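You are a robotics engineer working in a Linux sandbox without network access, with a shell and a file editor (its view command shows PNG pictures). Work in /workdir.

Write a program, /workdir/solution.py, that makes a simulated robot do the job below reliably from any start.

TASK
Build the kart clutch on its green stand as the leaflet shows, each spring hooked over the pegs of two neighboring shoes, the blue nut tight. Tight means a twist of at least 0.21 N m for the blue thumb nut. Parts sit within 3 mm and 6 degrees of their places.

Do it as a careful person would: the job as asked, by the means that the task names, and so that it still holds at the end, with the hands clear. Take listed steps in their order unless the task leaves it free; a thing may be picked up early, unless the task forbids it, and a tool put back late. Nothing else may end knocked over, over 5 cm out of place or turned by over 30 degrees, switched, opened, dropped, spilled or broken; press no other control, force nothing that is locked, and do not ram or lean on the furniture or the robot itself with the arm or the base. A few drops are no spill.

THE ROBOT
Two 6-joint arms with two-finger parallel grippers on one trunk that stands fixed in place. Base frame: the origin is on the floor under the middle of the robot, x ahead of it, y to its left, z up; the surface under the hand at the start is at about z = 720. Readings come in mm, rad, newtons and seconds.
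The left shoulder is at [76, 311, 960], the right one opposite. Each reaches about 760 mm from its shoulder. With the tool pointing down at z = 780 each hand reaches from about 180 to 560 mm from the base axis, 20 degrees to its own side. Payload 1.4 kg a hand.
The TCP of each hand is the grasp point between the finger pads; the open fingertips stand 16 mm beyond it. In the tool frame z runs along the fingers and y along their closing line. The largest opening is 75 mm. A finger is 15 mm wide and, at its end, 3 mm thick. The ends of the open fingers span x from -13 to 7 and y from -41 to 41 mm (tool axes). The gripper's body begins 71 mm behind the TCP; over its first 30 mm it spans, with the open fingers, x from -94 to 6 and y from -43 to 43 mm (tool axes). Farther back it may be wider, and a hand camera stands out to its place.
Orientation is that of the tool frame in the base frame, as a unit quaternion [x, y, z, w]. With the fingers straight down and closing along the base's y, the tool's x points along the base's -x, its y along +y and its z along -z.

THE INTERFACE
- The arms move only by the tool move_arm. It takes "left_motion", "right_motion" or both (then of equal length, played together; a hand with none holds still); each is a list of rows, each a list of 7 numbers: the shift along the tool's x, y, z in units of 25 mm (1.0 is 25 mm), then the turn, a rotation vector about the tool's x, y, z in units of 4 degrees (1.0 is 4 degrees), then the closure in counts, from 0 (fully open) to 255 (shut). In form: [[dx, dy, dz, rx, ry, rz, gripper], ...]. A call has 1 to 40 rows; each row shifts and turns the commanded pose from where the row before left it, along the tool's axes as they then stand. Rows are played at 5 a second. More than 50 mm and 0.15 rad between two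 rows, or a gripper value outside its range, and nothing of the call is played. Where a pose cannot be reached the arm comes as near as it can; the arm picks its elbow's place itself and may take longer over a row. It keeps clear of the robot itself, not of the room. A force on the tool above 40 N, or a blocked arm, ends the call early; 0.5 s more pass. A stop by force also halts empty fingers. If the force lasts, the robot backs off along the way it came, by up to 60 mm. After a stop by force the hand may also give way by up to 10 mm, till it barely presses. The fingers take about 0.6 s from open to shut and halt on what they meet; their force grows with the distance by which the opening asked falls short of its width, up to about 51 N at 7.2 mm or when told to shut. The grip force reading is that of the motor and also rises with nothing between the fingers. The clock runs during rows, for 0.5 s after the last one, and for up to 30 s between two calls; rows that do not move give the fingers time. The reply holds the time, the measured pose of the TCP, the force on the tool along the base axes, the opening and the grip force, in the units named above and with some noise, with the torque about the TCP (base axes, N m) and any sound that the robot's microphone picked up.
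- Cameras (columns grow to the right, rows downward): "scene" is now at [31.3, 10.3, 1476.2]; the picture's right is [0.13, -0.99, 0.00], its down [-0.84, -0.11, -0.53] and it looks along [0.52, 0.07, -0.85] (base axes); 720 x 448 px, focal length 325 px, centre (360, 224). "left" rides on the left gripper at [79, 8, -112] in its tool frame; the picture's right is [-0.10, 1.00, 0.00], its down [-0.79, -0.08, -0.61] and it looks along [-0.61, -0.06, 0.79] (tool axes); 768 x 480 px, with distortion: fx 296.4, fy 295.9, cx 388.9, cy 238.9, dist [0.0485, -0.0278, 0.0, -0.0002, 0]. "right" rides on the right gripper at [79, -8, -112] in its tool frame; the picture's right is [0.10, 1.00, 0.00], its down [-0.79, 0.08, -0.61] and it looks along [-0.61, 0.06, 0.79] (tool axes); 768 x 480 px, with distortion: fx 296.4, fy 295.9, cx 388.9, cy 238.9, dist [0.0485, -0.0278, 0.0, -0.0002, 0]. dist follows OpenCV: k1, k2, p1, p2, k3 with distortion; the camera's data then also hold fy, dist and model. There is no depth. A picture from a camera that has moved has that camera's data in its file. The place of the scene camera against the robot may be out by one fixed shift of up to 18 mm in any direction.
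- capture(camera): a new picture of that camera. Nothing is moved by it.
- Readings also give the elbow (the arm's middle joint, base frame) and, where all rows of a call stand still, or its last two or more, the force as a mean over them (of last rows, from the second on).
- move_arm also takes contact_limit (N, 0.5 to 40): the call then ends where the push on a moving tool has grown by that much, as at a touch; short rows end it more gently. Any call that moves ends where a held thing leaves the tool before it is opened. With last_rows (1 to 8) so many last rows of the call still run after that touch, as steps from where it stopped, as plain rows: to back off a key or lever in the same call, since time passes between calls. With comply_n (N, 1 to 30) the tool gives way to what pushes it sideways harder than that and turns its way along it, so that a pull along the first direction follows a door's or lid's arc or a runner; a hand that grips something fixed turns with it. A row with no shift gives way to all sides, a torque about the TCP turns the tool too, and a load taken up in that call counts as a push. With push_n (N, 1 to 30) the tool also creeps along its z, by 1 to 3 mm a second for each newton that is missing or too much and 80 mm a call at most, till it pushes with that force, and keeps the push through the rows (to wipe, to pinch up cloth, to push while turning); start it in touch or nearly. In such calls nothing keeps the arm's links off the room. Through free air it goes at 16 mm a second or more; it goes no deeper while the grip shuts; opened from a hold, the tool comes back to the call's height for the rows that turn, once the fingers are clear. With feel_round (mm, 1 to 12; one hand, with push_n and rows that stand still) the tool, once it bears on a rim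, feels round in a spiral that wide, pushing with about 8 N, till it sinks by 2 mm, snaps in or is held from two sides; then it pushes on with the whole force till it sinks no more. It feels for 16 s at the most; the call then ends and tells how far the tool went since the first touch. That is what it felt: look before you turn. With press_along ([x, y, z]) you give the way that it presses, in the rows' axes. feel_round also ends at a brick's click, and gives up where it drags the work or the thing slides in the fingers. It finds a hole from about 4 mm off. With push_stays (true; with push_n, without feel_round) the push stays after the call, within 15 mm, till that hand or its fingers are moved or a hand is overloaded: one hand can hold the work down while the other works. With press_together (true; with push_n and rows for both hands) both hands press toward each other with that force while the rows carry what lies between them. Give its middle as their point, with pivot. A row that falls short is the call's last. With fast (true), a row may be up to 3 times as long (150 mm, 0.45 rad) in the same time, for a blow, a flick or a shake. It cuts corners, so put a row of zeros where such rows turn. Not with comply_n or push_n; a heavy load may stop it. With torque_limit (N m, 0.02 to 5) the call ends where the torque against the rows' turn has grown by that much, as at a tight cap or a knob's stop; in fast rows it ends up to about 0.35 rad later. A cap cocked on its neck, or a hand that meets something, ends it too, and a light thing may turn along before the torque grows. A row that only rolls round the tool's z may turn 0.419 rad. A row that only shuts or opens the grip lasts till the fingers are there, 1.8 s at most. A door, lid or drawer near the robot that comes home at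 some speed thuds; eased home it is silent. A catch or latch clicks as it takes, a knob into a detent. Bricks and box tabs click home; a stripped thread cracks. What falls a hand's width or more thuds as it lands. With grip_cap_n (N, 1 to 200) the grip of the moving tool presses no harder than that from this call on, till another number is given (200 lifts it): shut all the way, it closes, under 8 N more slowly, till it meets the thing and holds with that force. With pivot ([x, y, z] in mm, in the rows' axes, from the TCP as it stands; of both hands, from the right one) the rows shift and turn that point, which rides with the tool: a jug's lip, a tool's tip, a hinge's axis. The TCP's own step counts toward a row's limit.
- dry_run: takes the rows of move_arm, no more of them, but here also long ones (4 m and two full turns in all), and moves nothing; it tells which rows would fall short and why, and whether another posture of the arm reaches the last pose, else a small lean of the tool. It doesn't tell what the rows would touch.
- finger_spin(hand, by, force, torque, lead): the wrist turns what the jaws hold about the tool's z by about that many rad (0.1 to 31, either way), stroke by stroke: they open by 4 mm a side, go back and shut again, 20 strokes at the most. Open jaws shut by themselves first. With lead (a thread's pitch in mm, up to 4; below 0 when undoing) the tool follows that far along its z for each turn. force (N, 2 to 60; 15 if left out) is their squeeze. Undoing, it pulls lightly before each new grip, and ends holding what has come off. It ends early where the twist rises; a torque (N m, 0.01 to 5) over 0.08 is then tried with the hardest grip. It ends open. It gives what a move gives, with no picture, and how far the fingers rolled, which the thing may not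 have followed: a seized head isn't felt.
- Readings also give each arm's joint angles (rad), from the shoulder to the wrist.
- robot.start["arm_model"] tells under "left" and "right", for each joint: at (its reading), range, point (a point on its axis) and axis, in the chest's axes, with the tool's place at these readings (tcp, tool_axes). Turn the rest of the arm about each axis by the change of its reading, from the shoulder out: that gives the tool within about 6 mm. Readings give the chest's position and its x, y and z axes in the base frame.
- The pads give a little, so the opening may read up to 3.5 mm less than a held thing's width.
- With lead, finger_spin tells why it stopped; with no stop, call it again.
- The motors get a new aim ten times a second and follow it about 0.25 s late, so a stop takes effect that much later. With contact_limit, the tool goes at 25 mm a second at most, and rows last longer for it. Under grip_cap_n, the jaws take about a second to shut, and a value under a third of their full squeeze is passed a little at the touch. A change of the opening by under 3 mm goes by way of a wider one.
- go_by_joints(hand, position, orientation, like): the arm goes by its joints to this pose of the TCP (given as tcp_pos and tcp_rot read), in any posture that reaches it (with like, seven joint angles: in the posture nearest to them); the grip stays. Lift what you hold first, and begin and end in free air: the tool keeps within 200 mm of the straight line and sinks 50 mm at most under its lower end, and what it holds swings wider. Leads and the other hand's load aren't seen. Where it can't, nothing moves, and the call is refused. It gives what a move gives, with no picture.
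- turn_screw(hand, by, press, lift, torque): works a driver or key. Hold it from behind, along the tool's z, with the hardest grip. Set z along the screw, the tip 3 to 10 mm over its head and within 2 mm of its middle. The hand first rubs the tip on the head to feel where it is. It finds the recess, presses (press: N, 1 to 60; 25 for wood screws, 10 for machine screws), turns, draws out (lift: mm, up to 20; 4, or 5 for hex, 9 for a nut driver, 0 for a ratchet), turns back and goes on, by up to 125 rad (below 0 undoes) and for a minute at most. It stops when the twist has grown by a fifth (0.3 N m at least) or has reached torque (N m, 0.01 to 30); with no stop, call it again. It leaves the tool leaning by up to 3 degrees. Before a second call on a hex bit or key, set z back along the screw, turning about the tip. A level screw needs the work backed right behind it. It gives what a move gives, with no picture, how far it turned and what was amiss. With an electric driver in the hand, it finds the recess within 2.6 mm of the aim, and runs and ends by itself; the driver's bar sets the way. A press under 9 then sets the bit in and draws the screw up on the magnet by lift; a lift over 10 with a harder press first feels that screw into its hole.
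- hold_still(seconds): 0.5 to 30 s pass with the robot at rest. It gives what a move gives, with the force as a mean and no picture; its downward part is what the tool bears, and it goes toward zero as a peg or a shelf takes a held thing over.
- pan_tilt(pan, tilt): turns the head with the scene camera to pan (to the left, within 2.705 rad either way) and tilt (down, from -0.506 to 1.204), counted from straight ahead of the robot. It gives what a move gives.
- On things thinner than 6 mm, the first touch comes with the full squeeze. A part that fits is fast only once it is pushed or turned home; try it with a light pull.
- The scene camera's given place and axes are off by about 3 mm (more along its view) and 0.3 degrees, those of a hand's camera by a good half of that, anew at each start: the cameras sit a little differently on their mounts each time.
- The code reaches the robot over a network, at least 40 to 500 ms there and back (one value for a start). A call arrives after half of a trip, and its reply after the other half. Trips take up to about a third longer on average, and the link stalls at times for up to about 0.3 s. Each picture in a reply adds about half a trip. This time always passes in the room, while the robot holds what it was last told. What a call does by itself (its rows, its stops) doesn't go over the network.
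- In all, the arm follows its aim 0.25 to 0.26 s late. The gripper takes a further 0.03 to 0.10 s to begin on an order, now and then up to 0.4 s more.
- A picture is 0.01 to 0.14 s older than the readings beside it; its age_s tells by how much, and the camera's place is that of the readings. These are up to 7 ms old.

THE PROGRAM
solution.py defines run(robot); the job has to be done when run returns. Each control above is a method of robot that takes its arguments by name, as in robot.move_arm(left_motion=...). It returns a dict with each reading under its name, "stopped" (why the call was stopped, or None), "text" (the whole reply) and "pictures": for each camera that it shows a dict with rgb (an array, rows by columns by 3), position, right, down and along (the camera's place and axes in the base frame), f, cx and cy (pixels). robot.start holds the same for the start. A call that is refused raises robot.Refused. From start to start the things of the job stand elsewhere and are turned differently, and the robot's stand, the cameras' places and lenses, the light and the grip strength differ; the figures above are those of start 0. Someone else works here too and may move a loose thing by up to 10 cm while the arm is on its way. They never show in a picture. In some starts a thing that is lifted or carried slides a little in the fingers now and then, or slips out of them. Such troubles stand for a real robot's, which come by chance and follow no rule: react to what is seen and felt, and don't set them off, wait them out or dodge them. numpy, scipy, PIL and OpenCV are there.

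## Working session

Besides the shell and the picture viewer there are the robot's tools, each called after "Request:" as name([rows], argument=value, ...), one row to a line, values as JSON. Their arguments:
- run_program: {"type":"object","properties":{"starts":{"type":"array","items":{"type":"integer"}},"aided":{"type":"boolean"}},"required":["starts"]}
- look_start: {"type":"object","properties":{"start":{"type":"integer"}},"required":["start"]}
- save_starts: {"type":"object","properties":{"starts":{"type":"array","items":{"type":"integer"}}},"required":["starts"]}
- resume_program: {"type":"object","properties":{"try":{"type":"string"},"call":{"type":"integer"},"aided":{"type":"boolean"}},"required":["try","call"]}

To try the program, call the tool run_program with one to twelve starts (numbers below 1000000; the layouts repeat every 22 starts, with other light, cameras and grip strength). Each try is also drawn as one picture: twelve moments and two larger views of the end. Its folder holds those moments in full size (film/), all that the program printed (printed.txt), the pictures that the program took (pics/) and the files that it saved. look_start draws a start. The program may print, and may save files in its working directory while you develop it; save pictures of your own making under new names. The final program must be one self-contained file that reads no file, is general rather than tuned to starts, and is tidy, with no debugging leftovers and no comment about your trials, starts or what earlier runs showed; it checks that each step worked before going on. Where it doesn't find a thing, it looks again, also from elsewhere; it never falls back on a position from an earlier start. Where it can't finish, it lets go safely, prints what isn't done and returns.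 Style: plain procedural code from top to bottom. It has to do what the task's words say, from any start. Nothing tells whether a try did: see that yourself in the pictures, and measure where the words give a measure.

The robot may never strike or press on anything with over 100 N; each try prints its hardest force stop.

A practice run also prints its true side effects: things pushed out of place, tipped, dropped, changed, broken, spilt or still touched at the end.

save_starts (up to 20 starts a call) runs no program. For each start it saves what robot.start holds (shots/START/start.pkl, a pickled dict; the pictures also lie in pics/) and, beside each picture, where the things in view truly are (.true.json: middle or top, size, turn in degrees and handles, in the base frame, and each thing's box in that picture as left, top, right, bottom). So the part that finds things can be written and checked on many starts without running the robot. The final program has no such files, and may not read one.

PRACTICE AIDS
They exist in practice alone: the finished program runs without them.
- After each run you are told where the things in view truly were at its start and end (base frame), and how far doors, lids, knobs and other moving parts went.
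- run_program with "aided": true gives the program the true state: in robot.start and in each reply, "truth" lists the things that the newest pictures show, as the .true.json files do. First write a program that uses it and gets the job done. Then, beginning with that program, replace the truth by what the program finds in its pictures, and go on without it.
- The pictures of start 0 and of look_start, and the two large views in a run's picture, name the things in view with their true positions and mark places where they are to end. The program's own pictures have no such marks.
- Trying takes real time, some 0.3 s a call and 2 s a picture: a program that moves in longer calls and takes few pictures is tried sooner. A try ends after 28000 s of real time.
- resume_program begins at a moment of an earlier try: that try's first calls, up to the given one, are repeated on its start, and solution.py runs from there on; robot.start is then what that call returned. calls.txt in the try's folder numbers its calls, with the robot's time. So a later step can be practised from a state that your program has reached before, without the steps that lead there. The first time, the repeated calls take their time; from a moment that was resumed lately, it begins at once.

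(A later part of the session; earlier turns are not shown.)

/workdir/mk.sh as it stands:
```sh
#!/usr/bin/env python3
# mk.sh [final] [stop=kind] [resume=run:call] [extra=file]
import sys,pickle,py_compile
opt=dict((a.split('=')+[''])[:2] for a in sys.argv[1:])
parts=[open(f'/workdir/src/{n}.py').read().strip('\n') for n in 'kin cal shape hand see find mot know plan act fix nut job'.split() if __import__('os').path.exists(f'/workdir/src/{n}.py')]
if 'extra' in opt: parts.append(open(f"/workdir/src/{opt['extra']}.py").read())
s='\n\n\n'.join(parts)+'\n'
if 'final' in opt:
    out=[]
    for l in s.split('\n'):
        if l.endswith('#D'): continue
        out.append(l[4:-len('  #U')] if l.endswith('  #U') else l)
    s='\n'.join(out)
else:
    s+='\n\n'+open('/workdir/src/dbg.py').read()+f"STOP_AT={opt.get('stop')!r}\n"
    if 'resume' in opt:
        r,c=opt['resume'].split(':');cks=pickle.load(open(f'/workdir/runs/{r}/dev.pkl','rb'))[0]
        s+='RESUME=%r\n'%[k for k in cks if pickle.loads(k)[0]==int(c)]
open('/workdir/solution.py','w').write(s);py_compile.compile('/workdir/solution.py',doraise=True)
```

```bash
cd /workdir && ./mk.sh final && python3 names.py | head -1 && wc -l solution.py && cat src/job.py && cat src/nut.py
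```

```text
unused {'ConvexHull', 'run'}
2174 solution.py
# ---- The job ----

def lacking():
    """How many things of each kind have no known place."""
    known = [part.kind for part in W.things if part.sure] + [arm.held.kind for arm in W.arm.values() if arm.held]
    return {name: sort.count - known.count(name) for name, sort in KINDS.items() if sort.count > known.count(name)}


def wide_views():
    """Yields pictures of the bench: from the head, then from the hands, first of where a thing was last seen."""
    for hand in SIDE:
        park(hand)
    yield shoot("scene")
    if W.last_seen is not None:
        yield from itertools.islice(inspect(np.r_[W.last_seen[:2], TABLE], 280), 3)
    for hand, view in itertools.product(SIDE, SURVEY):
        if not W.arm[hand].held:
            travel(hand, true_tool(hand, posture(hand, *view)))
            yield shoot(hand)


def check(part):
    """Looks closely whether a thing is about where it is thought to be."""
    shots = list(itertools.islice(inspect(middle(part), 190), 2))
    if shots:
        locate(shots, part, 15, close=True)
    say("seek", part.kind, part.T[:3, 3], part.sure)  #D
    return part.sure


def seek(name):
    """Looks for the things whose places are not known, until one of this kind is found."""
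    known, false = lacking()[name], []
    if any(check(part) for part in W.things if part.kind == name and not part.sure):
        return
    for shot in wide_views():
        for part in spot(shot, lacking(), [part for part in W.things if part.sure] + false)[0]:
            W.things = [other for other in W.things if other.sure or other.kind != part.kind] + [part]
            false += [part] * (not check(part))
        if lacking().get(name, 0) < known:
            W.things = [part for part in W.things if part.sure or part.kind in lacking()]
            return
    raise Setback("the %s cannot be found" % name)


def follow_fall(seats):
    """A part that has slipped out is first looked for below the hand: on an open seat, if there is one."""
    part, W.fallen = W.fallen, None
    part.T = turn(0, np.r_[middle(part)[:2], TABLE])
    W.things.append(part)
    seat = next((seat for seat in seats if np.linalg.norm(seat.T[:2, 3] - part.T[:2, 3]) < 20), None)
    if seat is None:
        raise missing(part)
    part.T, part.place = seat.T, seat.place
    W.built.append(part)
    confirm(part)


def deliver(hand, seats):
    """Mounts the held part, or sets it down where it can be taken better."""
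    arm = W.arm[hand]
    plan = mounting(hand, arm.hold, arm.grasp, seats, 0.0 if arm.direct else 1.0) if arm.mountable else SimpleNamespace(cost=math.inf)
    if plan.cost + leaning(arm.held.kind, arm.tilt) < (math.inf if arm.direct else 6 + 2 * W.relays):
        say("mount", arm.held.kind, plan.place, "cost %.1f" % plan.cost, "psi %.0f" % (math.degrees(heading(goal(plan, 0)[:, 1])) - 90))  #D
        start_nut(plan) if plan.step.kind == "nut" else mount(plan)
        W.relays, W.tried = 0, []
    else:
        say("relay", arm.held.kind, plan.cost)  #D
        W.relays += 1
        set_down(hand, relay(hand, seats))
        if arm.hold.final and not arm.mountable:
            review()
        if W.relays > 5:
            raise Setback("no way is found to hold the %s for its seat" % seats[0].step.kind)


def advance(this):
    """Does the next thing that a step of the leaflet needs. Tells whether the step is done."""
    checkpoint(this)  #D
    holding = [hand for hand, arm in W.arm.items() if arm.held]
    parts = [part for part in without(W.things, *W.built) if part.kind == this.kind and part.sure]
    if holding:
        deliver(holding[0], open_seats(this))
    elif W.fallen:
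        follow_fall(open_seats(this))
    elif this.kind in lacking():
        seek(this.kind)
    else:
        for part in (W.built[0], parts[0]):
            if not (part.oriented or mounted("plate")):
                orient(part)
        plan = choose(parts, open_seats(this))
        if not plan.hand:
            raise missing(parts[0])
        say("pick", this.kind, plan.part.T[:3, 3], plan.hand, "w", plan.grip.width, "tilt %.0f way %.0f cost %.1f" % (math.degrees(plan.tilt), math.degrees(heading(-plan.G[:, 0])), plan.cost))  #D
        pick(plan)
    return not open_seats(this)


def persist(patience, action, *arguments):
    """Repeats an action until it tells that its work is done, through so many setbacks."""
    while True:
        try:
            if action(*arguments):
                return
        except Setback as trouble:
            say("SETBACK", trouble)  #D
            patience -= 1
            if patience < 0:
                raise


def begin():
    """Calibrates the arms and finds the things."""
    shots = survey()
    W.robot.pan_tilt(pan=0.1, tilt=1.0)
    first_look(shots, shoot("scene"))
    if "stand" in lacking():
        seek("stand")
    W.built = [part for part in W.things if part.kind == "stand"]
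    return True


def withdraw():
    """Puts down what is still held and takes both hands clear."""
    for hand, arm in W.arm.items():
        try:
            if arm.held:
                set_down(hand, relay(hand, []))
            park(hand)
        except Exception as trouble:
            print("The %s hand could not be taken clear: %s." % (hand, trouble))


def run(robot):
    robot = harness(robot)  #D
    wake(robot)
    left = [this.kind for this in STEPS] + ["tightening"]
    try:
        persist(1, begin)
        for this in STEPS:
            persist(6 + len(this.places), advance, this)
            if this.kind in SQUARING:
                persist(3, straighten, *SQUARING[this.kind])
            left.remove(this.kind)
        persist(2, tighten)
        final_truth()  #D
        print("The clutch is built and the nut is tight.")
    except Exception as trouble:
        say(traceback.format_exc())  #D
        print("Stopped, because %s. Not done: %s." % (trouble, ", ".join(left)))
    withdraw()
# ---- The nut ----

PITCH = 1.5
# The twist read at the wrist (N m) that counts as tight: it includes up to 0.2 N m of the joints' friction.
TIGHT = 0.42


def strokes(hand, G):
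    """How to turn the nut with the tool at G in its frame: the cost, the turn at which a stroke begins, and its length."""
    seat = shifted(seat_pose(STEP["nut"], 0), 5 * UP)
    costs = np.array([strain(hand, seat @ turn(-a) @ G, 0.5) for a in AROUND])
    return min((np.roll(costs, -k)[:n + 1].max() - 0.4 * n, -AROUND[k], AROUND[n]) for k in range(len(AROUND)) for n in range(1, 9))


def start_nut(plan):
    """Sets the nut on the thread and turns it until a light pull shows that it has caught."""
    hand, depth, misses = plan.hand, plan.step.depth, []
    _, plan.turn, length = strokes(hand, W.arm[hand].grasp)
    say("strokes", math.degrees(plan.turn), math.degrees(length))  #D
    for _ in range(8):
        approach(plan)
        aside = likeliest(plan, misses)
        move(hand, goal(plan, depth - 8, aside), 3, free=False)
        misses.append(offset(plan))
        path = [angles(hand, goal(plan, misses[-1][2] - 4, aside, -length * s)) for s in eased(0, length, 1)]
        drive(hand, path, free=False)
        low = offset(plan)[2]
        move(hand, shifted(tool(hand), 8 * UP), 3, free=False)
        say("  nut", misses[-1], "low %.1f" % low, "pulled", offset(plan))  #D
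        if offset(plan)[2] < low + 3.5:
            release(plan, depth - 2.5)
            return
    W.arm[hand].mountable = False
    raise Setback("the nut does not catch the thread")


def stroke(hand, axis, turns, limit):
    """Turns the gripped nut through a row of angles. Tells whether the twist ended that, by growing as far as the limit."""
    start = inv(axis) @ tool(hand)
    drive(hand, [angles(hand, axis @ turn(-a) @ start) for a in turns], free=False, torque_limit=limit)
    say("  stroke went %.2f" % -heading((inv(axis) @ tool(hand) @ inv(start))[:, 0]), W.reply[hand + "_wrist_torque"], W.arm[hand].opening, true_of("nut"), true_of("plate"))  #D
    return "torque" in (W.reply["stopped"] or "")


def tighten():
    """Runs the nut down, stroke by stroke, until the twist stops it; a short stroke then measures whether it is tight.
    Each stroke goes in one sweep and eases off, because the parts beneath creep round for as long as the twist lasts."""
    nut, grip = mounted("nut")[0], HOLDS["nut"][0]
    options = [(hand, tilt, shifted(grip_pose(grip, 0, tilt), 1.5 * UP)) for hand in SIDE for tilt in TILTS[[0, 1, 3, 5]]]
    hand, _, G = min(options, key=lambda option: strokes(option[0], option[2])[0] + (option[1] / 0.3) ** 2)
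    begin, length = strokes(hand, G)[1:]
    say("tighten", hand, math.degrees(_), math.degrees(begin), math.degrees(length))  #D
    travel(hand, seat_pose(STEP["nut"], 0) @ turn(begin) @ G)
    set_grip(hand, grip.width + grip.gape)
    stiff = tight = False
    for _ in range(math.ceil(60 / length)):
        measure_stand(shoot(hand))
        axis = seat_pose(STEP["nut"], 0)
        move(hand, axis @ turn(begin) @ G, 6)
        try:
            set_grip(hand, 0)
            if not gripping(hand, grip.width):
                raise Setback("the fingers do not find the nut")
            if stiff:
                stiff, tight = False, stroke(hand, axis, 0.3 * eased(0, 0.3, 1), 2 * TIGHT) or W.reply[hand + "_wrist_torque"][2] > TIGHT
            else:
                stiff = stroke(hand, axis, np.r_[length * eased(0, length, 1), length - 0.03], TIGHT)
            relax(hand)
        finally:
            open_clear(hand, grip.width + grip.gape)
        turned = (begin - heading((inv(axis) @ tool(hand) @ inv(G))[:, 0]) + 1) % (2 * math.pi) - 1
        nut.T = shifted(axis, 0 if tight else max(0, nut.T[2, 3] - axis[2, 3] - PITCH * turned / (2 * math.pi)) * UP)
        if tight:
            break
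        drive(hand, [angles(hand, axis @ turn(begin - turned * (1 - s)) @ G) for s in eased(0, abs(turned), 1)])
    move(hand, shifted(tool(hand), 25 * UP), 10)
    if not (tight and seated(nut, shoot(hand))[0]):
        raise Setback("the nut is not tight on its seat")
    return True
```

```bash
cd /workdir && cat src/act.py && cat src/plan.py
```

```text
# ---- Taking and carrying ----

def carried(hand):
    """The held part where the arm has it now."""
    arm = W.arm[hand]
    arm.held.T = tool(hand) @ inv(arm.grasp)
    return arm.held


def headroom(hand, poses, gap=18.0):
    """How far each pose has to rise for the hand and its load to pass over all things near."""
    arm = W.arm[hand]
    points = np.vstack(gripper_corners(75) + ([apply(inv(arm.grasp), arm.held.shape.tops * [1, 1, z]) for z in (0, 1)] if arm.held else []))
    tops = np.vstack([apply(part.T, part.shape.tops) for part in W.things])
    needs = []
    for T in poses:
        p = apply(T, points)
        near = tops[np.linalg.norm(tops[:, :2] - T[:2, 3], axis=1) < 260]
        needs.append(np.where(cdist(p[:, :2], near[:, :2]) < 50, near[:, 2], TABLE).max(1, initial=TABLE + 38) + gap - p[:, 2])
    return np.max(needs, 1).clip(0)


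def cleared(hand, poses):
    """A row of poses, bent smoothly away from the robot's trunk and up over all things."""
    apart = 22 * np.maximum(0, abs(np.arange(len(poses))[:, None] - np.arange(len(poses))) - 1)
    pushes = np.array([too_near(fk(hand, angles(hand, P)), 36) for P in poses])
    poses = [shifted(P, [push, 0, 0]) for P, push in zip(poses, (pushes - apart).max(1))]
    return [shifted(P, rise * UP) for P, rise in zip(poses, (headroom(hand, poses) - apart).max(1))]


def travel(hand, T):
    """Goes straight up, across over all things, and stops above a pose, as low as is safe. An empty hand opens on the way."""
    arm = W.arm[hand]
    for other in SIDE:
        if other != hand:
            park(other)
    arm.parked = False
    start = tool(hand)
    a, b = cleared(hand, [start]) + cleared(hand, [T])
    poses = cleared(hand, [a] + [true_tool(hand, q) for q in joint_path(hand, angles(hand, a), angles(hand, b), 40)])
    up = line(hand, start, shifted(a, (poses[0] - a)[2, 3] * UP), 30)
    across = [angles(hand, P) for P in poses[1:]] + (line(hand, poses[-1], b, 25) if np.linalg.norm(poses[-1] - b) > 3 else [])
    if arm.grip and not arm.held:
        drive(hand, up)
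        up, arm.grip = [], 0.0
    if not drive(hand, up + across):
        raise Setback("the arm was stopped on its way")


def park(hand):
    if not W.arm[hand].parked:
        travel(hand, true_tool(hand, posture(hand, *PARK)))
        W.arm[hand].parked = True


def view_pose(hand, target, distance, azimuth, tilt):
    R = tool_axes(azimuth, tilt)
    return pose(R, target - R @ apply(W.mount[hand], unit([0, -0.35, 1]) * distance))


def inspect(target, distance, slant=-0.6):
    """Yields pictures of a place, each from another side, with the hand's tilt near this slant: by default from straight above."""
    views = []
    for hand, azimuth, tilt in itertools.product(SIDE, AROUND[::2], TILTS[:-2]):
        T = view_pose(hand, target, distance, azimuth, tilt)
        cost = strain(hand, T) + 3 * abs(tilt - slant) + 0.5 * W.arm[hand].parked
        if cost < math.inf and not W.arm[hand].held:
            views.append((cost, hand, T, unit(apply(T, W.mount[hand][:3, 3]) - target)))
    while views:
        _, hand, T, way = min(views, key=lambda view: view[0])
        travel(hand, T)
        yield shoot(hand)
        views = [(cost + 3 * (other != hand), other, T, w) for cost, other, T, w in views if w @ way < 0.88]


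def missing(part):
    """Marks a loose thing's place as unknown."""
    part.sure, W.last_seen = any(part is other for other in W.built), middle(part)
    return Setback("the %s is not where it was" % part.kind)


def orient(part):
    """Looks closely at the stand or the plate to see on which side its flat is."""
    for k, shot in enumerate(itertools.islice(inspect(apply(part.T, [0, 0, part.shape.prisms[2].high]), 150), 4)):
        if part.kind == "stand":
            measure_stand(shot)
        elif track(shot, part, 6) < FOUND:
            raise missing(part)
        part.flats += flat_side(shot, part)
        say("flat", part.kind, part.flats, math.degrees(heading(part.T[:, 0])))  #D
        part.oriented = np.diff(np.sort(part.flats))[-1] > 0.15
        if k and part.oriented:
            break
    side = np.argmax(part.flats)
    part.T, part.flats = part.T @ turn(QUARTERS[side]), np.roll(part.flats, -side)


def tip_frame(T):
    """The level frame at the fingertips of a tool pose, with y along the fingers' closing line."""
    return turn(heading(T[:, 1]) - math.pi / 2, apply(T, TIP))


def best_fit(shot, part, frame, sigma, others, starts):
    """Fits a thing from several starts, given as a row of shifts in the frame; for a weight, its colour picks the start.
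    Returns the best pose and how well that agrees."""
    starts, spread = np.array(starts, float) @ frame[:3, :3].T, 2.0
    if part.kind == "weight" and len(starts) > 1:
        starts, spread = np.linspace(starts[0], starts[-1], 17) * 1.6, 0.9
        tints = [brass_about(shot, shifted(part.T, start), 0.5, 0) for start in starts]
        starts = [starts[np.argmax([inside.mean() - around.mean() for inside, around in tints])]]
    fits = [fit(shot, [part], frame, sigma, others, spread, pose(None, start)) for start in starts]
    move, agree = max(fits, key=lambda result: result[1])
    return move @ part.T, agree


def measure_held(hand, shot, fresh=False):
    """Fits the held part to a picture. Just gripped, its height is known; later it stays as it was, unless it has plainly slid or swung.
    Tells whether the grasp was changed."""
    arm = W.arm[hand]
    snap("held", shot, hand, fresh)  #D
    part, frame = carried(hand), tip_frame(tool(hand))
    others = neighbours(part, part.shape.radius + 20)
    spin = 0.015 if KINDS[part.kind].period else 1e-3
    if part.kind == "weight":
        shot = altered(shot, free=np.ones_like(shot.free))
    if fresh:
        least = 0.3
        T, agree = best_fit(shot, part, frame, [1.5, 0.5, 0.2, 0.003, 0.003, spin], others, [(x, 0, 0) for x in (-2.5, 0, 2.5)])
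        arm.agree = agree if agree > least else 1.0
    else:
        still = fit(shot, [part], frame, [0.15, 0.15, 0.1, 1e-3, 1e-3, 1e-3], others, 1.0)[1]
        least = max(0.4, still + (0.08 if still < arm.agree - 0.08 else 0.2))
        T, agree = best_fit(shot, part, frame, [0.5, 0.3, 3, 0.005, 0.03, spin], others, [(0, 0, z) for z in (-5, -2.5, 0, 2.5)])
    change = inv(frame) @ T @ inv(part.T) @ frame  #D
    say("  held", "%.2f" % agree, change[:3, 3], np.degrees(rotvec(change[:3, :3])), "least %.2f" % least, "FRESH" if fresh else "SLID" if agree > least else "")  #D
    show(shot, [thing(part.kind, T if agree > least else part.T)], others, "held %.2f %.2f" % (agree, least))  #D
    if agree > least:
        arm.grasp = inv(T) @ tool(hand)
    return agree > least


def reach_down(plan):
    """Brings the open fingers down around a part, correcting for where the soft arm comes to rest. Returns the tool's pose on the part."""
    hand, part, grip = plan.hand, plan.part, plan.grip
    aim = np.zeros(3)
    for _ in range(4):
        move(hand, shifted(stance(part) @ plan.G, aim + 16 * UP), 10, free=not aim.any())
        shot = shoot(hand)
        if any(part is other for other in W.built):
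            measure_stand(shot)
        elif 0 < track(shot, part, 0) < FOUND:
            raise missing(part)
        T = stance(part) @ plan.G
        move(hand, shifted(T, aim - 4 * grip.touch * UP), 5, free=not grip.touch and not aim.any())
        frame = tip_frame(T)
        x, y, z = apply(inv(frame) @ tool(hand), TIP)
        say("  down", np.array([x, y, z]))  #D
        if abs(x) < 3 and abs(y) < grip.gape / 2 - 1.5 and (z < 1.5 if grip.touch else abs(z) < 2.2):
            break
        aim -= 0.6 * frame[:3, :3] @ np.clip([x, y, max(z, 0) if grip.touch else z], -4, 4) + 1e-6
    return T


def grip_part(plan):
    """Shuts the fingers on a part and works out how it sits between them."""
    hand, part, grip = plan.hand, plan.part, plan.grip
    arm = W.arm[hand]
    set_grip(hand, grip.width + grip.gape)
    T = reach_down(plan)
    set_grip(hand, 0)
    x, y, z = apply(inv(tip_frame(T)) @ tool(hand), TIP)
    say("  grip", arm.opening, grip.width, W.reply[hand + "_grasp_force"], np.array([x, y, z]))  #D
    if not gripping(hand, grip.width):
        set_grip(hand, grip.width + grip.gape)
        raise missing(part)
    part.T = facing(part, T)
    arm.grasp = inv(part.T) @ shifted(T, tip_frame(T)[:3, :3] @ [x, 0, 0 if grip.touch and z < 1.5 else z])


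def pick(plan):
    """Takes a loose part."""
    hand, part = plan.hand, plan.part
    arm = W.arm[hand]
    W.tried.append((hand, stance(part) @ plan.G))
    travel(hand, shifted(stance(part) @ plan.G, 30 * UP))
    shot = shoot(hand)
    if track(shot, part, 8) < FOUND:
        raise missing(part)
    if strain(hand, stance(part) @ plan.G, 0.25) == math.inf:
        raise Setback("the %s is out of this hand's reach" % part.kind)
    for other in without(neighbours(part, 60), *W.built):
        track(shot, other, 0)
    grip_part(plan)
    arm.held, arm.hold, arm.tilt, arm.lay = part, plan.grip, plan.tilt, part.T[:3, :3]
    W.things = without(W.things, part)
    shot = shoot(hand)
    measure_held(hand, shot, fresh=True)
    if part.kind == "spring" and plan.grip.final:
        rolling = rolled(np.eye(4), roll(shot, carried(hand).T) * math.pi / 4)
        arm.lay, arm.grasp = arm.lay @ rolling[:3, :3], inv(rolling) @ arm.grasp
    arm.direct, arm.mountable = plan.direct, plan.grip.final and part.oriented and slant(arm.lay) < 0.3
    arm.load = 9.81 * KINDS[part.kind].mass
    move(hand, shifted(tool(hand), 25 * UP), 10)
    W.tried.pop()


def let_go(hand, opening):
    arm = W.arm[hand]
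    arm.load = 0.0
    relax(hand)
    part, arm.held = carried(hand), None
    W.things.append(part)
    open_clear(hand, opening)
    return part


def set_down(hand, T):
    """Puts the held part on the bench."""
    arm = W.arm[hand]
    travel(hand, T)
    move(hand, shifted(T, 6 * UP))
    move(hand, shifted(T, -4 * UP), 5, free=False)
    say("  set down", apply(tool(hand), TIP) - apply(T, TIP))  #D
    part = let_go(hand, arm.hold.width + 12)
    part.T = laid(part.kind, (T @ inv(arm.grasp))[:3, :3], np.r_[middle(part)[:2], TABLE])
    move(hand, shifted(tool(hand), 25 * UP), 10)
# ---- Choosing holds and seats ----

TILTS = np.radians([0, 12, -12, 24, -24, 36, -30, 45, 51, 57])
AROUND = np.radians(np.arange(0, 360, 15))
ALONG = np.radians([0, 180])
RELAY_COST = 3.0


def hold(at, floor, width, gape, ways=AROUND, touch=True, cost=0.0, final=True, steepest=1.0):
    """A way to hold a part: where, how high the fingertips are, its width there, and how much wider the fingers come down.
    touch: the fingertips rest on something. final: it can be mounted like this. steepest: how far the hand may lean."""
    return SimpleNamespace(at=at, floor=floor, width=width, gape=gape, ways=ways, touch=touch, cost=cost, final=final, steepest=steepest)


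HOLDS = {
    "spacer": [hold((0, 0), 0, 29.6, 12)],
    "plate": [hold((0, 0), 4.8, 27.2, 11)],
    "shoe": [hold((PEG[0], 0), 16, 30.4, 10, ALONG, steepest=0.9), hold((0, 0), 3, 25.6, 14, ALONG + math.pi / 2, touch=False, final=False),
             hold(PEG, 16, 2.7, 10, cost=4, final=False), hold(PEG * [1, -1], 16, 2.7, 10, cost=4, final=False)],
    "weight": [hold((0, 0), 14, 8.8, 14, touch=False)],
    "spring": [hold((x, 0), 0, 7.1, 11, ALONG, cost=abs(x) / 10) for x in (0, -4, 4)]
    + [hold((0, 0), floor, 45.5, 10, ALONG + math.pi / 2, touch=not floor, cost=5, final=False) for floor in (-2, 0)],
    "bush": [hold((0, 0), 22, 24.7, 16, touch=False)],
    "guard": [hold((0, 0), 1.3, 32.6, 14)],
    "drum": [hold((0, 0), 37.5, 41, 14, AROUND[::2] + math.pi / 12, touch=False)],
    "washer": [hold((0, 0), -3, 29.4, 12, touch=False), hold((0, 0), 0, 29.4, 12, cost=1)],
    "nut": [hold((0, 0), 5, 31.8, 14, touch=False)],
}
# After these steps the shoes are set square: how they can be held then, and what share of their tolerance is left uncorrected.
SQUARING = {"weight": ([hold((PEG[0] + x, 0), 16, 30.4, 10, ALONG, cost=x / 4) for x in (2, 4)], 0.5),
            "spring": ([hold((0, 0), 11, 25.6, 7, ALONG + math.pi / 2, touch=False)], 0.7)}


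def stance(part):
    """The level frame in which a thing's holds are given."""
    if upright(part):
        return part.T
    along = part.T[:3, 0] if part.kind == "spring" else np.cross(part.T[:3, 1], UP)
    return turn(heading(along), np.r_[middle(part)[:2], apply(part.T, part.shape.points)[:, 2].min()])


def lying_holds(part):
    """Holds on a thing that is not upright. Tilting the hand turns it about the line on which the fingers close."""
    if part.kind == "spring":
        return [hold((0, 0), 0, 45.5, 10, ALONG + math.pi / 2, final=False), hold((0, 0), 0, 7.1, 11, ALONG, cost=3, final=False)]
    if part.kind == "shoe":
        x, _, z = apply(inv(stance(part)) @ part.T, [0, 0, 8])
        floor, width = (z + 1, 16) if abs(part.T[2, 2]) < 0.3 else (z - 4, 29)
        return [hold((x, 0), z - 8, 63.2, 11, ALONG, touch=False, final=False),
                hold((x, 0), floor, width, 16, ALONG + math.pi / 2, touch=False, cost=4, final=False)]
    x, floor, width = (6, 0, 8.8) if part.kind == "weight" else (8, 5, 24.7)
    return [hold((side * x, 0), floor, width, 12, [way], touch=not floor, final=False) for side, way in zip((-1, 1), ALONG)]


def facing(part, T):
    """A thing's pose for a tool at T: one that is alike both ways up has its top toward the hand."""
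    if part.kind == "shoe" or part.T[:3, 2] @ T[:3, 2] < 0:
        return part.T
    return part.T @ pose(rot([math.pi, 0, 0]), [0, 0, part.shape.height])


def slant(R):
    return math.acos(min(R[2, 2], 1))


def put_downs(kind, R, grasp):
    """The turns in which a thing that lay turned by R can be set down from a grasp: as it lay, or more nearly upright."""
    ups = [(rest, rest[2] @ grasp[:3, :3]) for rest in rests(kind) if slant(rest) < min(slant(R) - 0.3, 1.6)]
    return [R] + [rest for rest, (x, y, z) in ups if abs(y) < 0.2 and -0.7 < math.atan2(-x, -z) < 1.0]


def grip_pose(grip, way, tilt):
    """The tool's pose on a part, in the frame of its holds."""
    R = tool_axes(way, tilt)
    x = np.clip(6.5 * math.tan(tilt), -4, 5)
    return pose(R, np.r_[grip.at, grip.floor + abs(math.sin(tilt)) * (6 - abs(x))] - R @ (TIP + [x, 0, 0]))


def strain(hand, T, spare=1.0):
    """How awkward a pose, and the way up from it, are for an arm. spare: how much of the usual reserve has to be left."""
    cost = 0.0
    for rise in (0, 90):
        q = ik(hand, shifted(T, rise * UP - W.model[hand][6:9]))
        room = margin(None if q is None else q - W.model[hand][:6])
        if room < 0.04 * spare:
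            return math.inf
        if not rise and T[0, 3] < 400 and (too_near(T, 9 + 4 * spare) or too_near(fk(hand, q - W.model[hand][:6]), 22 + 4 * spare)):
            return math.inf
        stretch = 0 if rise else 16 * max(0, 1.2 - q[2]) ** 2
        cost = max(cost, 0.06 / max(room, 0.04) + 0.15 * q[5] ** 2 + 0.1 * q[0] ** 2 + 0.3 * (q[4] - math.pi / 2) ** 2 + stretch)
    return cost


def leaning(kind, tilt):
    """What speaks against mounting a part with the hand leaning: a heavy one swings in the fingers."""
    return (tilt / 0.6) ** 2 * (1 + 8 * KINDS[kind].mass) + (tilt / 0.7) ** 4


def cloud_near(at, things):
    """Points of the things that a hand working at a place could touch."""
    points = np.vstack([apply(part.T, part.shape.cloud) for part in things] + [np.zeros((0, 3))])
    away = np.linalg.norm(points[:, :2] - at[:2], axis=1)
    return points[(away < 190) & (points[:, 2] > at[2] - 30)]


def crowding(T, opening, cloud, spare=1.0):
    """What speaks against a tool pose for lack of room around it."""
    if clearance(shifted(T, 2.5 * UP), opening, cloud) < 2.5 * spare - 1.5:
        return math.inf
    return 3 * max(0, 1 - clearance(shifted(T, 7 * UP), opening, cloud) / 6) ** 2


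def mounting(hand, grip, G, seats, spare=1.0):
    """The easiest way to bring a part to one of the seats, held with the tool at G: cost, seat, its turn there, and the drop at the end."""
    best = SimpleNamespace(cost=math.inf)
    for seat in seats:
        for a in seat.step.turns - (heading(G[:, 1]) if len(seat.step.turns) > 2 else 0):
            T = seat.T @ turn(a) @ G
            cost = strain(hand, T, spare)
            for drop in seat.step.drops if cost < best.cost else ():
                total = cost + 0.15 * drop + crowding(shifted(T, drop * UP), grip.width + 4, seat.cloud, spare)
                if total < best.cost and seat.step.aside:
                    eye = apply(T, W.mount[hand][:3, 3]) + seat.step.depth * UP
                    total += 6 * max(0, math.acos(unit(eye - seat.T[:3, 3])[2]) - 0.6)
                    total += 2 * hidden(at_height(arc(5, seat.T[:2, 3]), seat.T[2, 3] + seat.step.depth + 3), eye, W.built[:1]).mean()
                if total < best.cost:
                    best = SimpleNamespace(cost=total, hand=hand, step=seat.step, place=seat.place, turn=a, drop=drop)
    return best


def doubts(hand, part, T):
    """What speaks against taking a thing with the tool at T: it is hard to see from there, or that has failed before."""
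    eye = apply(shifted(T, 30 * UP), W.mount[hand][:3, 3])
    covered = hidden(apply(part.T, part.shape.cloud[::8]) + UP, eye, neighbours(part, 60)).mean()
    alike = [np.linalg.norm(P[:3, 3] - T[:3, 3]) < 20 and np.trace(P[:3, :3].T @ T[:3, :3]) > 2.85 for side, P in W.tried if side == hand]
    return 6 * covered ** 2 + 3 * sum(alike)


def taking(part, seats, memo, bound=math.inf, holds=None):
    """The easiest way to take a thing: so that it can be mounted at once, or, with no seats given, just to shift it."""
    best = SimpleNamespace(cost=bound, hand=None)
    frame = stance(part)
    own = apply(part.T, part.shape.cloud)
    cloud = np.vstack([own, cloud_near(frame[:3, 3], [other for other in W.things if other is not part])])
    for k, grip in enumerate(holds or (HOLDS[part.kind] if upright(part) else lying_holds(part))):
        for tilt, hand, way in itertools.product(TILTS[TILTS < grip.steepest], SIDE, grip.ways) if grip.final or not seats else ():
            cost = grip.cost + (leaning(part.kind, tilt) if seats else (tilt / 0.8) ** 2) + 3 * (part.kind == "weight" and tilt < 0)
            key = (hand, k, tilt, way * (not seats or len(seats[0].step.turns) <= 2))
            if cost + memo.get(key, 0) >= best.cost:
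                continue
            G = grip_pose(grip, way, tilt)
            cost += strain(hand, frame @ G)
            if not upright(part):
                lay = facing(part, frame @ G)
                cost += 2.6 * min(map(slant, put_downs(part.kind, lay[:3, :3], inv(lay) @ frame @ G)))
            if seats and cost < best.cost:
                if key not in memo:
                    memo[key] = mounting(hand, grip, G, seats).cost
                cost += memo[key]
            if cost < best.cost:
                cost += crowding(frame @ G, grip.width + grip.gape, cloud)
            if cost < best.cost:
                cost += doubts(hand, part, frame @ G)
            if cost < best.cost and clearance(shifted(frame @ G, 2.5 * UP), grip.width + 4, own) > 0.5:
                best = SimpleNamespace(cost=cost, hand=hand, part=part, grip=grip, G=G, tilt=tilt, direct=bool(seats))
    return best


def choose(parts, seats):
    """Which of the parts to take next, and how."""
    memo, best = {}, SimpleNamespace(cost=math.inf, hand=None)
    for part in parts:
        plan = taking(part, seats, memo, best.cost)
        best = plan if plan.hand else best
    for part in parts:
        plan = taking(part, [], {}, best.cost - RELAY_COST - 2 * W.relays)
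        if plan.hand:
            plan.cost += RELAY_COST + 2 * W.relays
            best = plan
    return best


def free_places(hand, part):
    """Some clear places on the bench, handy for this arm and for the stand."""
    places = W.bench[:, :2]
    room = np.full(len(places), 200.0)
    for other in W.things:
        edge = apply(other.T, other.shape.cloud[::4])[:, :2]
        room = np.minimum(room, cdist(places, edge).min(1) - 0.3 * other.shape.height)
    chosen = []
    for hands in ([hand], SIDE, [hand], SIDE, [hand], SIDE):
        cost = sum(((np.linalg.norm(places - [60, 300 * SIDE[h]], axis=1) - 390) / 100) ** 2 for h in {hand, *hands})
        cost += (ramp(room - part.shape.radius, 70, 10) * 2) ** 2 + np.linalg.norm(places - W.built[0].T[:2, 3], axis=1) / 300
        cost[(room < part.shape.radius + 8) | (cdist(places, chosen + [[0, 0]]).min(1) < 50)] = math.inf
        if cost.min() < math.inf:
            chosen.append(places[cost.argmin()])
    return chosen


def relay(hand, seats):
    """Where to set the held part down so that it is easy to mount from there: the tool's pose. One that lay on its side is turned up."""
    arm = W.arm[hand]
    part, memo, best = arm.held, {}, (math.inf, None)
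    for place, R in itertools.product(free_places(hand, part), put_downs(part.kind, arm.lay, arm.grasp)):
        cloud = cloud_near(np.r_[place, TABLE], W.things)
        options = []
        for azimuth in AROUND[::2]:
            rested = thing(part.kind, laid(part.kind, rot(UP * (azimuth - heading(R @ arm.grasp[:3, 1]))) @ R, np.r_[place, TABLE]))
            T = rested.T @ arm.grasp
            T = shifted(T, max(0, -clearance(T, arm.hold.width + 10, cloud[:0])) * UP)
            options.append((strain(hand, T) + crowding(T, arm.hold.width + 10, cloud), azimuth, T, rested))
        for cost, _, T, rested in sorted(options)[:1 if upright(rested) and not KINDS[part.kind].period else None]:
            if cost < best[0] and upright(rested):
                cost += taking(rested, seats, memo, min(20, best[0] - cost)).cost
            elif cost < best[0]:
                cost += 20 + 7 * slant(R) + taking(rested, [], {}, 20).cost
            if cost < best[0] - 1e-6:
                best = (cost, T)
    if best[1] is None:
        raise Setback("there is no place to put the %s" % part.kind)
    return best[1]


def step(name, places, turns, depth, drops=(0,), aside=False, press=6.0, gape=5.0, clear=0.52):
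    """One step of the leaflet: the part's places on the stand, the turns in which it fits, and how deep it goes on.
    drops: how far it may be let fall. aside: its seats lie beside the shaft. press: how far below the seat the hand aims.
    gape: how much the fingers open to let go. clear: how well a picture has to agree with the part on its seat."""
    return SimpleNamespace(kind=name, places=places, turns=np.array(turns), depth=depth, drops=drops,
                           aside=aside, press=press, gape=gape, clear=clear)


# Tightening the nut drags the plate a little clockwise, so it is set as much the other way.
SPOKES = np.array(QUARTERS) + math.radians(2.8)
STEPS = [
    step("spacer", [turn(0, (0, 0, 30))], AROUND, 63.7, (1, 5, 9, 14)),
    step("plate", [turn(SPOKES[0], (0, 0, 38))], [0], 56),
    step("shoe", [turn(a) @ turn(0, (LUG, 0, 43)) for a in SPOKES], [0], 12.5, aside=True),
    step("weight", [turn(a) @ turn(0, (LUG + POCKET[0], POCKET[1], 43)) for a in SPOKES], AROUND, 15, (3, 6, 9), aside=True),
    step("spring", [turn(a + math.pi / 4) @ turn(math.pi / 2, (38.2, 0, 59)) for a in SPOKES], ALONG, 3.3,
         aside=True, press=3.5, clear=0.5),
    step("bush", [turn(0, (0, 0, 55))], AROUND, 38.3, clear=0.6),
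    step("guard", [turn(0, (0, 0, 68))], AROUND, 26.8),
    step("drum", [turn(0, (0, 0, 45))], AROUND, 16.5, clear=0.42),
    step("washer", [turn(0, (0, 0, 95))], AROUND, 12, (0, 3.5), gape=20, clear=0.56),
    step("nut", [turn(0, (0, 0, 97))], AROUND, 10.5, clear=0.58),
]
STEP = {this.kind: this for this in STEPS}


def seat_pose(this, k):
    """Where the part of a step belongs, by what is known of the parts that carry it."""
    T = W.built[0].T @ this.places[k]
    shoes = {part.place: part.T for part in W.built if part.kind == "shoe"}
    if this.kind == "weight":
        return shoes[k] @ turn(0, (*POCKET, 0))
    if this.kind == "spring":
        a, b = apply(shoes[k], [*PEG, 16]), apply(shoes[(k + 1) % 4], [*PEG * [1, -1], 16])
        return turn(heading(b - a), (a + b) / 2)
    if this.kind == "shoe":
        return next(part.T for part in W.built if part.kind == "plate") @ inv(STEP["plate"].places[0]) @ this.places[k]
    return T


def open_seats(this):
    taken = [part.place for part in W.built if part.kind == this.kind]
    seats = [SimpleNamespace(step=this, place=k, T=seat_pose(this, k)) for k in range(len(this.places)) if k not in taken]
    for seat in seats:
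        seat.cloud = cloud_near(seat.T[:3, 3] + (HOLDS[this.kind][0].floor + 20) * UP, W.things)
    return seats
```

```bash
cd /workdir && cat t84.py | head -60; python3 t84.py 'runs/027*' | cut -c1-260 | head -60
```

```text
import re,glob,sys
for f in sorted(glob.glob(sys.argv[1]+'/log.txt')):
    L=open(f).read().split('\n'); print('==',f[5:-8],L[-2])
    s=[re.sub(r'SETBACK the |STOP ','',l)[:70].strip() for l in L if re.search('SETBACK|WIDER|HEARD|STOP',l) and 'torque grew' not in l]
    if s: print('  ',' ; '.join(s))
    st=[(l.split()[3],'S' if 'torque grew' in L[i-1] else '',re.search(r'\[\s*\S+\s*,\s*\S+\s*,\s*(\S+)\]',l)[1]) for i,l in enumerate(L) if 'stroke went' in l]
    print('   strokes',len(st),' '.join(a+b for a,b,c in st[-4:]),'pecks',sum('peck' in l for l in L),'relays',sum(' relay' in l for l in L),'straighten',sum(' straighten' in l for l in L))
    T=[l for l in L if 'TRUTH' in l]
    for l in [x for x in T if x.count('spring')>=3 and 'guard' not in x][-1:]+[x for x in T[-2:] if 'shoe' in x or 'spring' in x]:
        print('   ',' '.join(re.findall(r'(?:plate \S+ \S+ \S+|shoe r\d+|spring r\d+) (?:a\S+ z\d+ )?y-?\d+',l)).replace('shoe ','|').replace('spring ','/').replace(' z55','').replace(' z63',''))
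== 027_start155 2285 end, cpu 76
   1586 left stopped in row 10 (left hand): the held thing left the tool; ; 1586 guard slipped out of the fingers ; 1586 guard is not where it was
   strokes 21 2.02S 0.26 0.11S 0.25 pecks 55 relays 9 straighten 2
    plate (0 0 47) y3 |r33 a4 y-1 |r33 a4 y4 |r33 a4 y4 |r34 a3 y2 /r38 a47 y47 /r38 a47 y48 /r38 a48 y48 /r38 a49 y48
    plate (-0 0 47) y-1 |r33 a-2 y-1 |r33 a-2 y0 |r33 a0 y-5 |r34 a-1 y-2
    plate (-0 0 47) y-1 |r33 a-2 y-1 |r33 a-2 y0 |r33 a0 y-5 |r34 a-1 y-2
== 027_start156 2014 end, cpu 70
   396 left stopped in row 9 (left hand): the held thing left the tool; ; 396 shoe slipped out of the fingers ; 396 shoe is not where it was
   strokes 19 2.06 2.06 2.00S 0.25 pecks 41 relays 8 straighten 2
    plate (0 0 47) y2 |r33 a2 y1 |r33 a2 y2 |r34 a0 y3 |r34 a2 y1 /r38 a47 y48 /r39 a46 y48 /r39 a48 y47 /r40 a46 y47
    plate (0 0 47) y-2 |r33 a-2 y-2 |r33 a-2 y-3 |r34 a-2 y-3 |r34 a-4 y-1 /r38 a43 y44 /r38 a43 y44 /r39 a44 y43 /r40 a42 y43
    plate (0 0 47) y-2 |r33 a-2 y-2 |r33 a-2 y-3 |r34 a-2 y-3 |r34 a-4 y-1 /r38 a43 y44 /r38 a43 y44 /r39 a44 y43 /r40 a42 y43
== 027_start158 1719 end, cpu 70
   strokes 20 2.05 2.05 0.06S 0.25 pecks 51 relays 3 straighten 4
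    plate (0 0 47) y2 |r33 a2 y-1 |r33 a2 y3 |r33 a2 y4 |r34 a2 y2 /r37 a47 y47 /r38 a45 y47 /r38 a47 y47 /r38 a47 y48
    plate (0 0 47) y-0 |r33 a-1 y-3 |r33 a-1 y1 |r33 a-1 y2 |r34 a-1 y-0 /r37 a45 y44 /r39 a43 y45 /r39 a45 y44
    plate (0 0 47) y-0 |r33 a-1 y-3 |r33 a-1 y1 |r33 a-1 y2 |r34 a-1 y-0 /r37 a45 y44 /r39 a43 y45 /r39 a45 y44
== 027_start159 2286 end, cpu 83
   154 left stopped in row 11 (left hand): the held thing left the tool; ; 154 spacer slipped out of the fingers ; 154 spacer is not where it was ; 461 right stopped in row 10 (right hand): the held thing left the too ; 461 shoe slipped out of the fingers ; 46
   strokes 30 0.26S 0.25 0.05S 0.23 pecks 35 relays 10 straighten 3
    plate (0 -0 47) y3 |r33 a2 y3 |r33 a3 y-0 |r33 a3 y2 |r33 a3 y2 /r37 a46 y48 /r38 a48 y47 /r39 a46 y47 /r39 a48 y48
    plate (0 0 47) y-3 |r33 a-3 y-4 |r33 a-3 y-4 |r33 a-3 y-6 |r33 a-4 y-3 /r37 a43 y41 /r38 a41 y42
    plate (0 0 47) y-3 |r33 a-3 y-4 |r33 a-3 y-4 |r33 a-3 y-6 |r33 a-4 y-3 /r37 a43 y41 /r38 a41 y42
== 027_start160 1829 end, cpu 76
   122 spacer is not where it was
   strokes 21 0.28 2.05 0.37S 0.22 pecks 34 relays 8 straighten 3
    plate (0 -0 47) y3 |r33 a2 y3 |r33 a2 y3 |r33 a2 y3 |r33 a3 y3 /r38 a47 y48 /r38 a47 y48 /r40 a47 y48
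    plate (0 0 47) y2 |r33 a2 y2 |r33 a2 y2 |r33 a2 y2 |r33 a2 y2 /r38 a47 y47 /r39 a46 y46
    plate (0 0 47) y2 |r33 a2 y2 |r33 a2 y2 |r33 a2 y2 |r33 a2 y2 /r38 a47 y47 /r39 a46 y46
== 027_start161 2042 end, cpu 73
   strokes 21 1.65S 0.26 0.12S 0.22 pecks 34 relays 10 straighten 2
    plate (0 0 47) y1 |r33 a-0 y1 |r33 a2 y1 |r33 a2 y2 |r33 a2 y2 /r37 a46 y47 /r38 a47 y46 /r39 a48 y47 /r40 a45 y46
    plate (0 0 47) y-3 |r33 a-3 y-3 |r33 a-3 y-3 |r33 a-3 y-3 |r33 a-3 y-4 /r38 a42 y42 /r39 a40 y41 /r39 a42 y42 /r39 a44 y43
    plate (0 0 47) y-3 |r33 a-3 y-3 |r33 a-3 y-3 |r33 a-3 y-3 |r33 a-3 y-4 /r38 a42 y42 /r39 a40 y41 /r39 a42 y42 /r39 a44 y43
== 027_start164 2043 end, cpu 73
   454 left stopped in row 10 (left hand): the held thing left the tool; ; 454 shoe slipped out of the fingers ; 454 shoe is not where it was
   strokes 19 2.06 2.06 1.92S 0.25 pecks 41 relays 8 straighten 3
    plate (-0 0 47) y3 |r33 a2 y2 |r33 a4 y-1 |r34 a2 y1 |r34 a4 y2 /r38 a47 y47 /r38 a48 y48 /r39 a48 y47 /r40 a47 y47
    plate (0 0 47) y-2 |r33 a-2 y-3 |r33 a-2 y-5 |r33 a-4 y-2 |r34 a-2 y-3 /r37 a44 y43 /r38 a43 y43 /r38 a43 y44 /r39 a44 y41
    plate (0 0 47) y-2 |r33 a-2 y-3 |r33 a-2 y-5 |r33 a-4 y-2 |r34 a-2 y-3 /r37 a44 y43 /r38 a43 y43 /r38 a43 y44 /r39 a44 y41
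== 027_start166 1947 end, cpu 82
   245 left stopped in row 10 (left hand): the held thing left the tool; ; 245 shoe slipped out of the fingers ; 245 shoe is not where it was
   strokes 20 2.06 2.02 0.06S 0.25 pecks 36 relays 10 straighten 4
    plate (-0 0 47) y2 |r33 a2 y2 |r33 a2 y2 |r33 a2 y3 |r34 a2 y4 /r38 a47 y47 /r38 a48 y48 /r40 a47 y47 /r40 a47 y48
    plate (0 0 47) y-3 |r33 a-2 y-2 |r33 a-3 y-3 |r33 a-3 y-3 |r34 a-3 y-1 /r38 a43 y43 /r38 a43 y43 /r39 a42 y42 /r39 a42 y43
    plate (0 0 47) y-3 |r33 a-2 y-2 |r33 a-3 y-3 |r33 a-3 y-3 |r34 a-3 y-1 /r38 a43 y43 /r38 a43 y43 /r39 a42 y42 /r39 a42 y43
== 027_start167 2098 end, cpu 84
   169 plate is not where it was
   strokes 19 2.06 2.06 1.88S 0.25 pecks 52 relays 10 straighten 3
    plate (0 0 47) y2 |r33 a1 y2 |r33 a1 y3 |r33 a1 y3 |r34 a1 y2 /r38 a48 y48 /r38 a49 y48 /r39 a48 y47 /r39 a48 y48
    plate (0 0 47) y-2 |r33 a-0 y-2 |r33 a-2 y-1 |r33 a-2 y-1 |r33 a-2 y-1 /r37 a44 y44 /r38 a45 y45 /r39 a44 y44 /r40 a45 y44
    plate (0 0 47) y-2 |r33 a-0 y-2 |r33 a-2 y-1 |r33 a-2 y-1 |r33 a-2 y-1 /r37 a44 y44 /r38 a45 y45 /r39 a44 y44 /r40 a45 y44
== 027_start168 1938 end, cpu 71
   strokes 25 1.80 1.78 0.18S 0.24 pecks 39 relays 6 straighten 3
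    plate (0 0 47) y2 |r33 a2 y1 |r33 a2 y1 |r33 a2 y1 |r33 a2 y1 /r38 a47 y47 /r38 a49 y48 /r39 a46 y48 /r39 a48 y47
    plate (0 0 47) y-1 |r33 a-0 y-2 |r33 a-0 y-2 |r33 a-0 y-2 |r34 a-0 y-2 /r38 a45 y44 /r38 a45 y44 /r38 a45 y45 /r40 a43 y45
    plate (0 0 47) y-1 |r33 a-0 y-2 |r33 a-0 y-2 |r33 a-0 y-2 |r34 a-0 y-2 /r38 a45 y44 /r38 a45 y44 /r38 a45 y45 /r40 a43 y45
== 027_start171 2431 end, cpu 82
   539 right stopped in row 8 (right hand): the held thing left the tool ; 539 shoe slipped out of the fingers ; 539 shoe is not where it was ; 1606 left stopped in row 9 (left hand): the held thing left the tool; ; 1606 drum slipped out of the fingers ; 1606 
   strokes 28 0.10S 0.26 0.56S 0.26 pecks 36 relays 12 straighten 3
```

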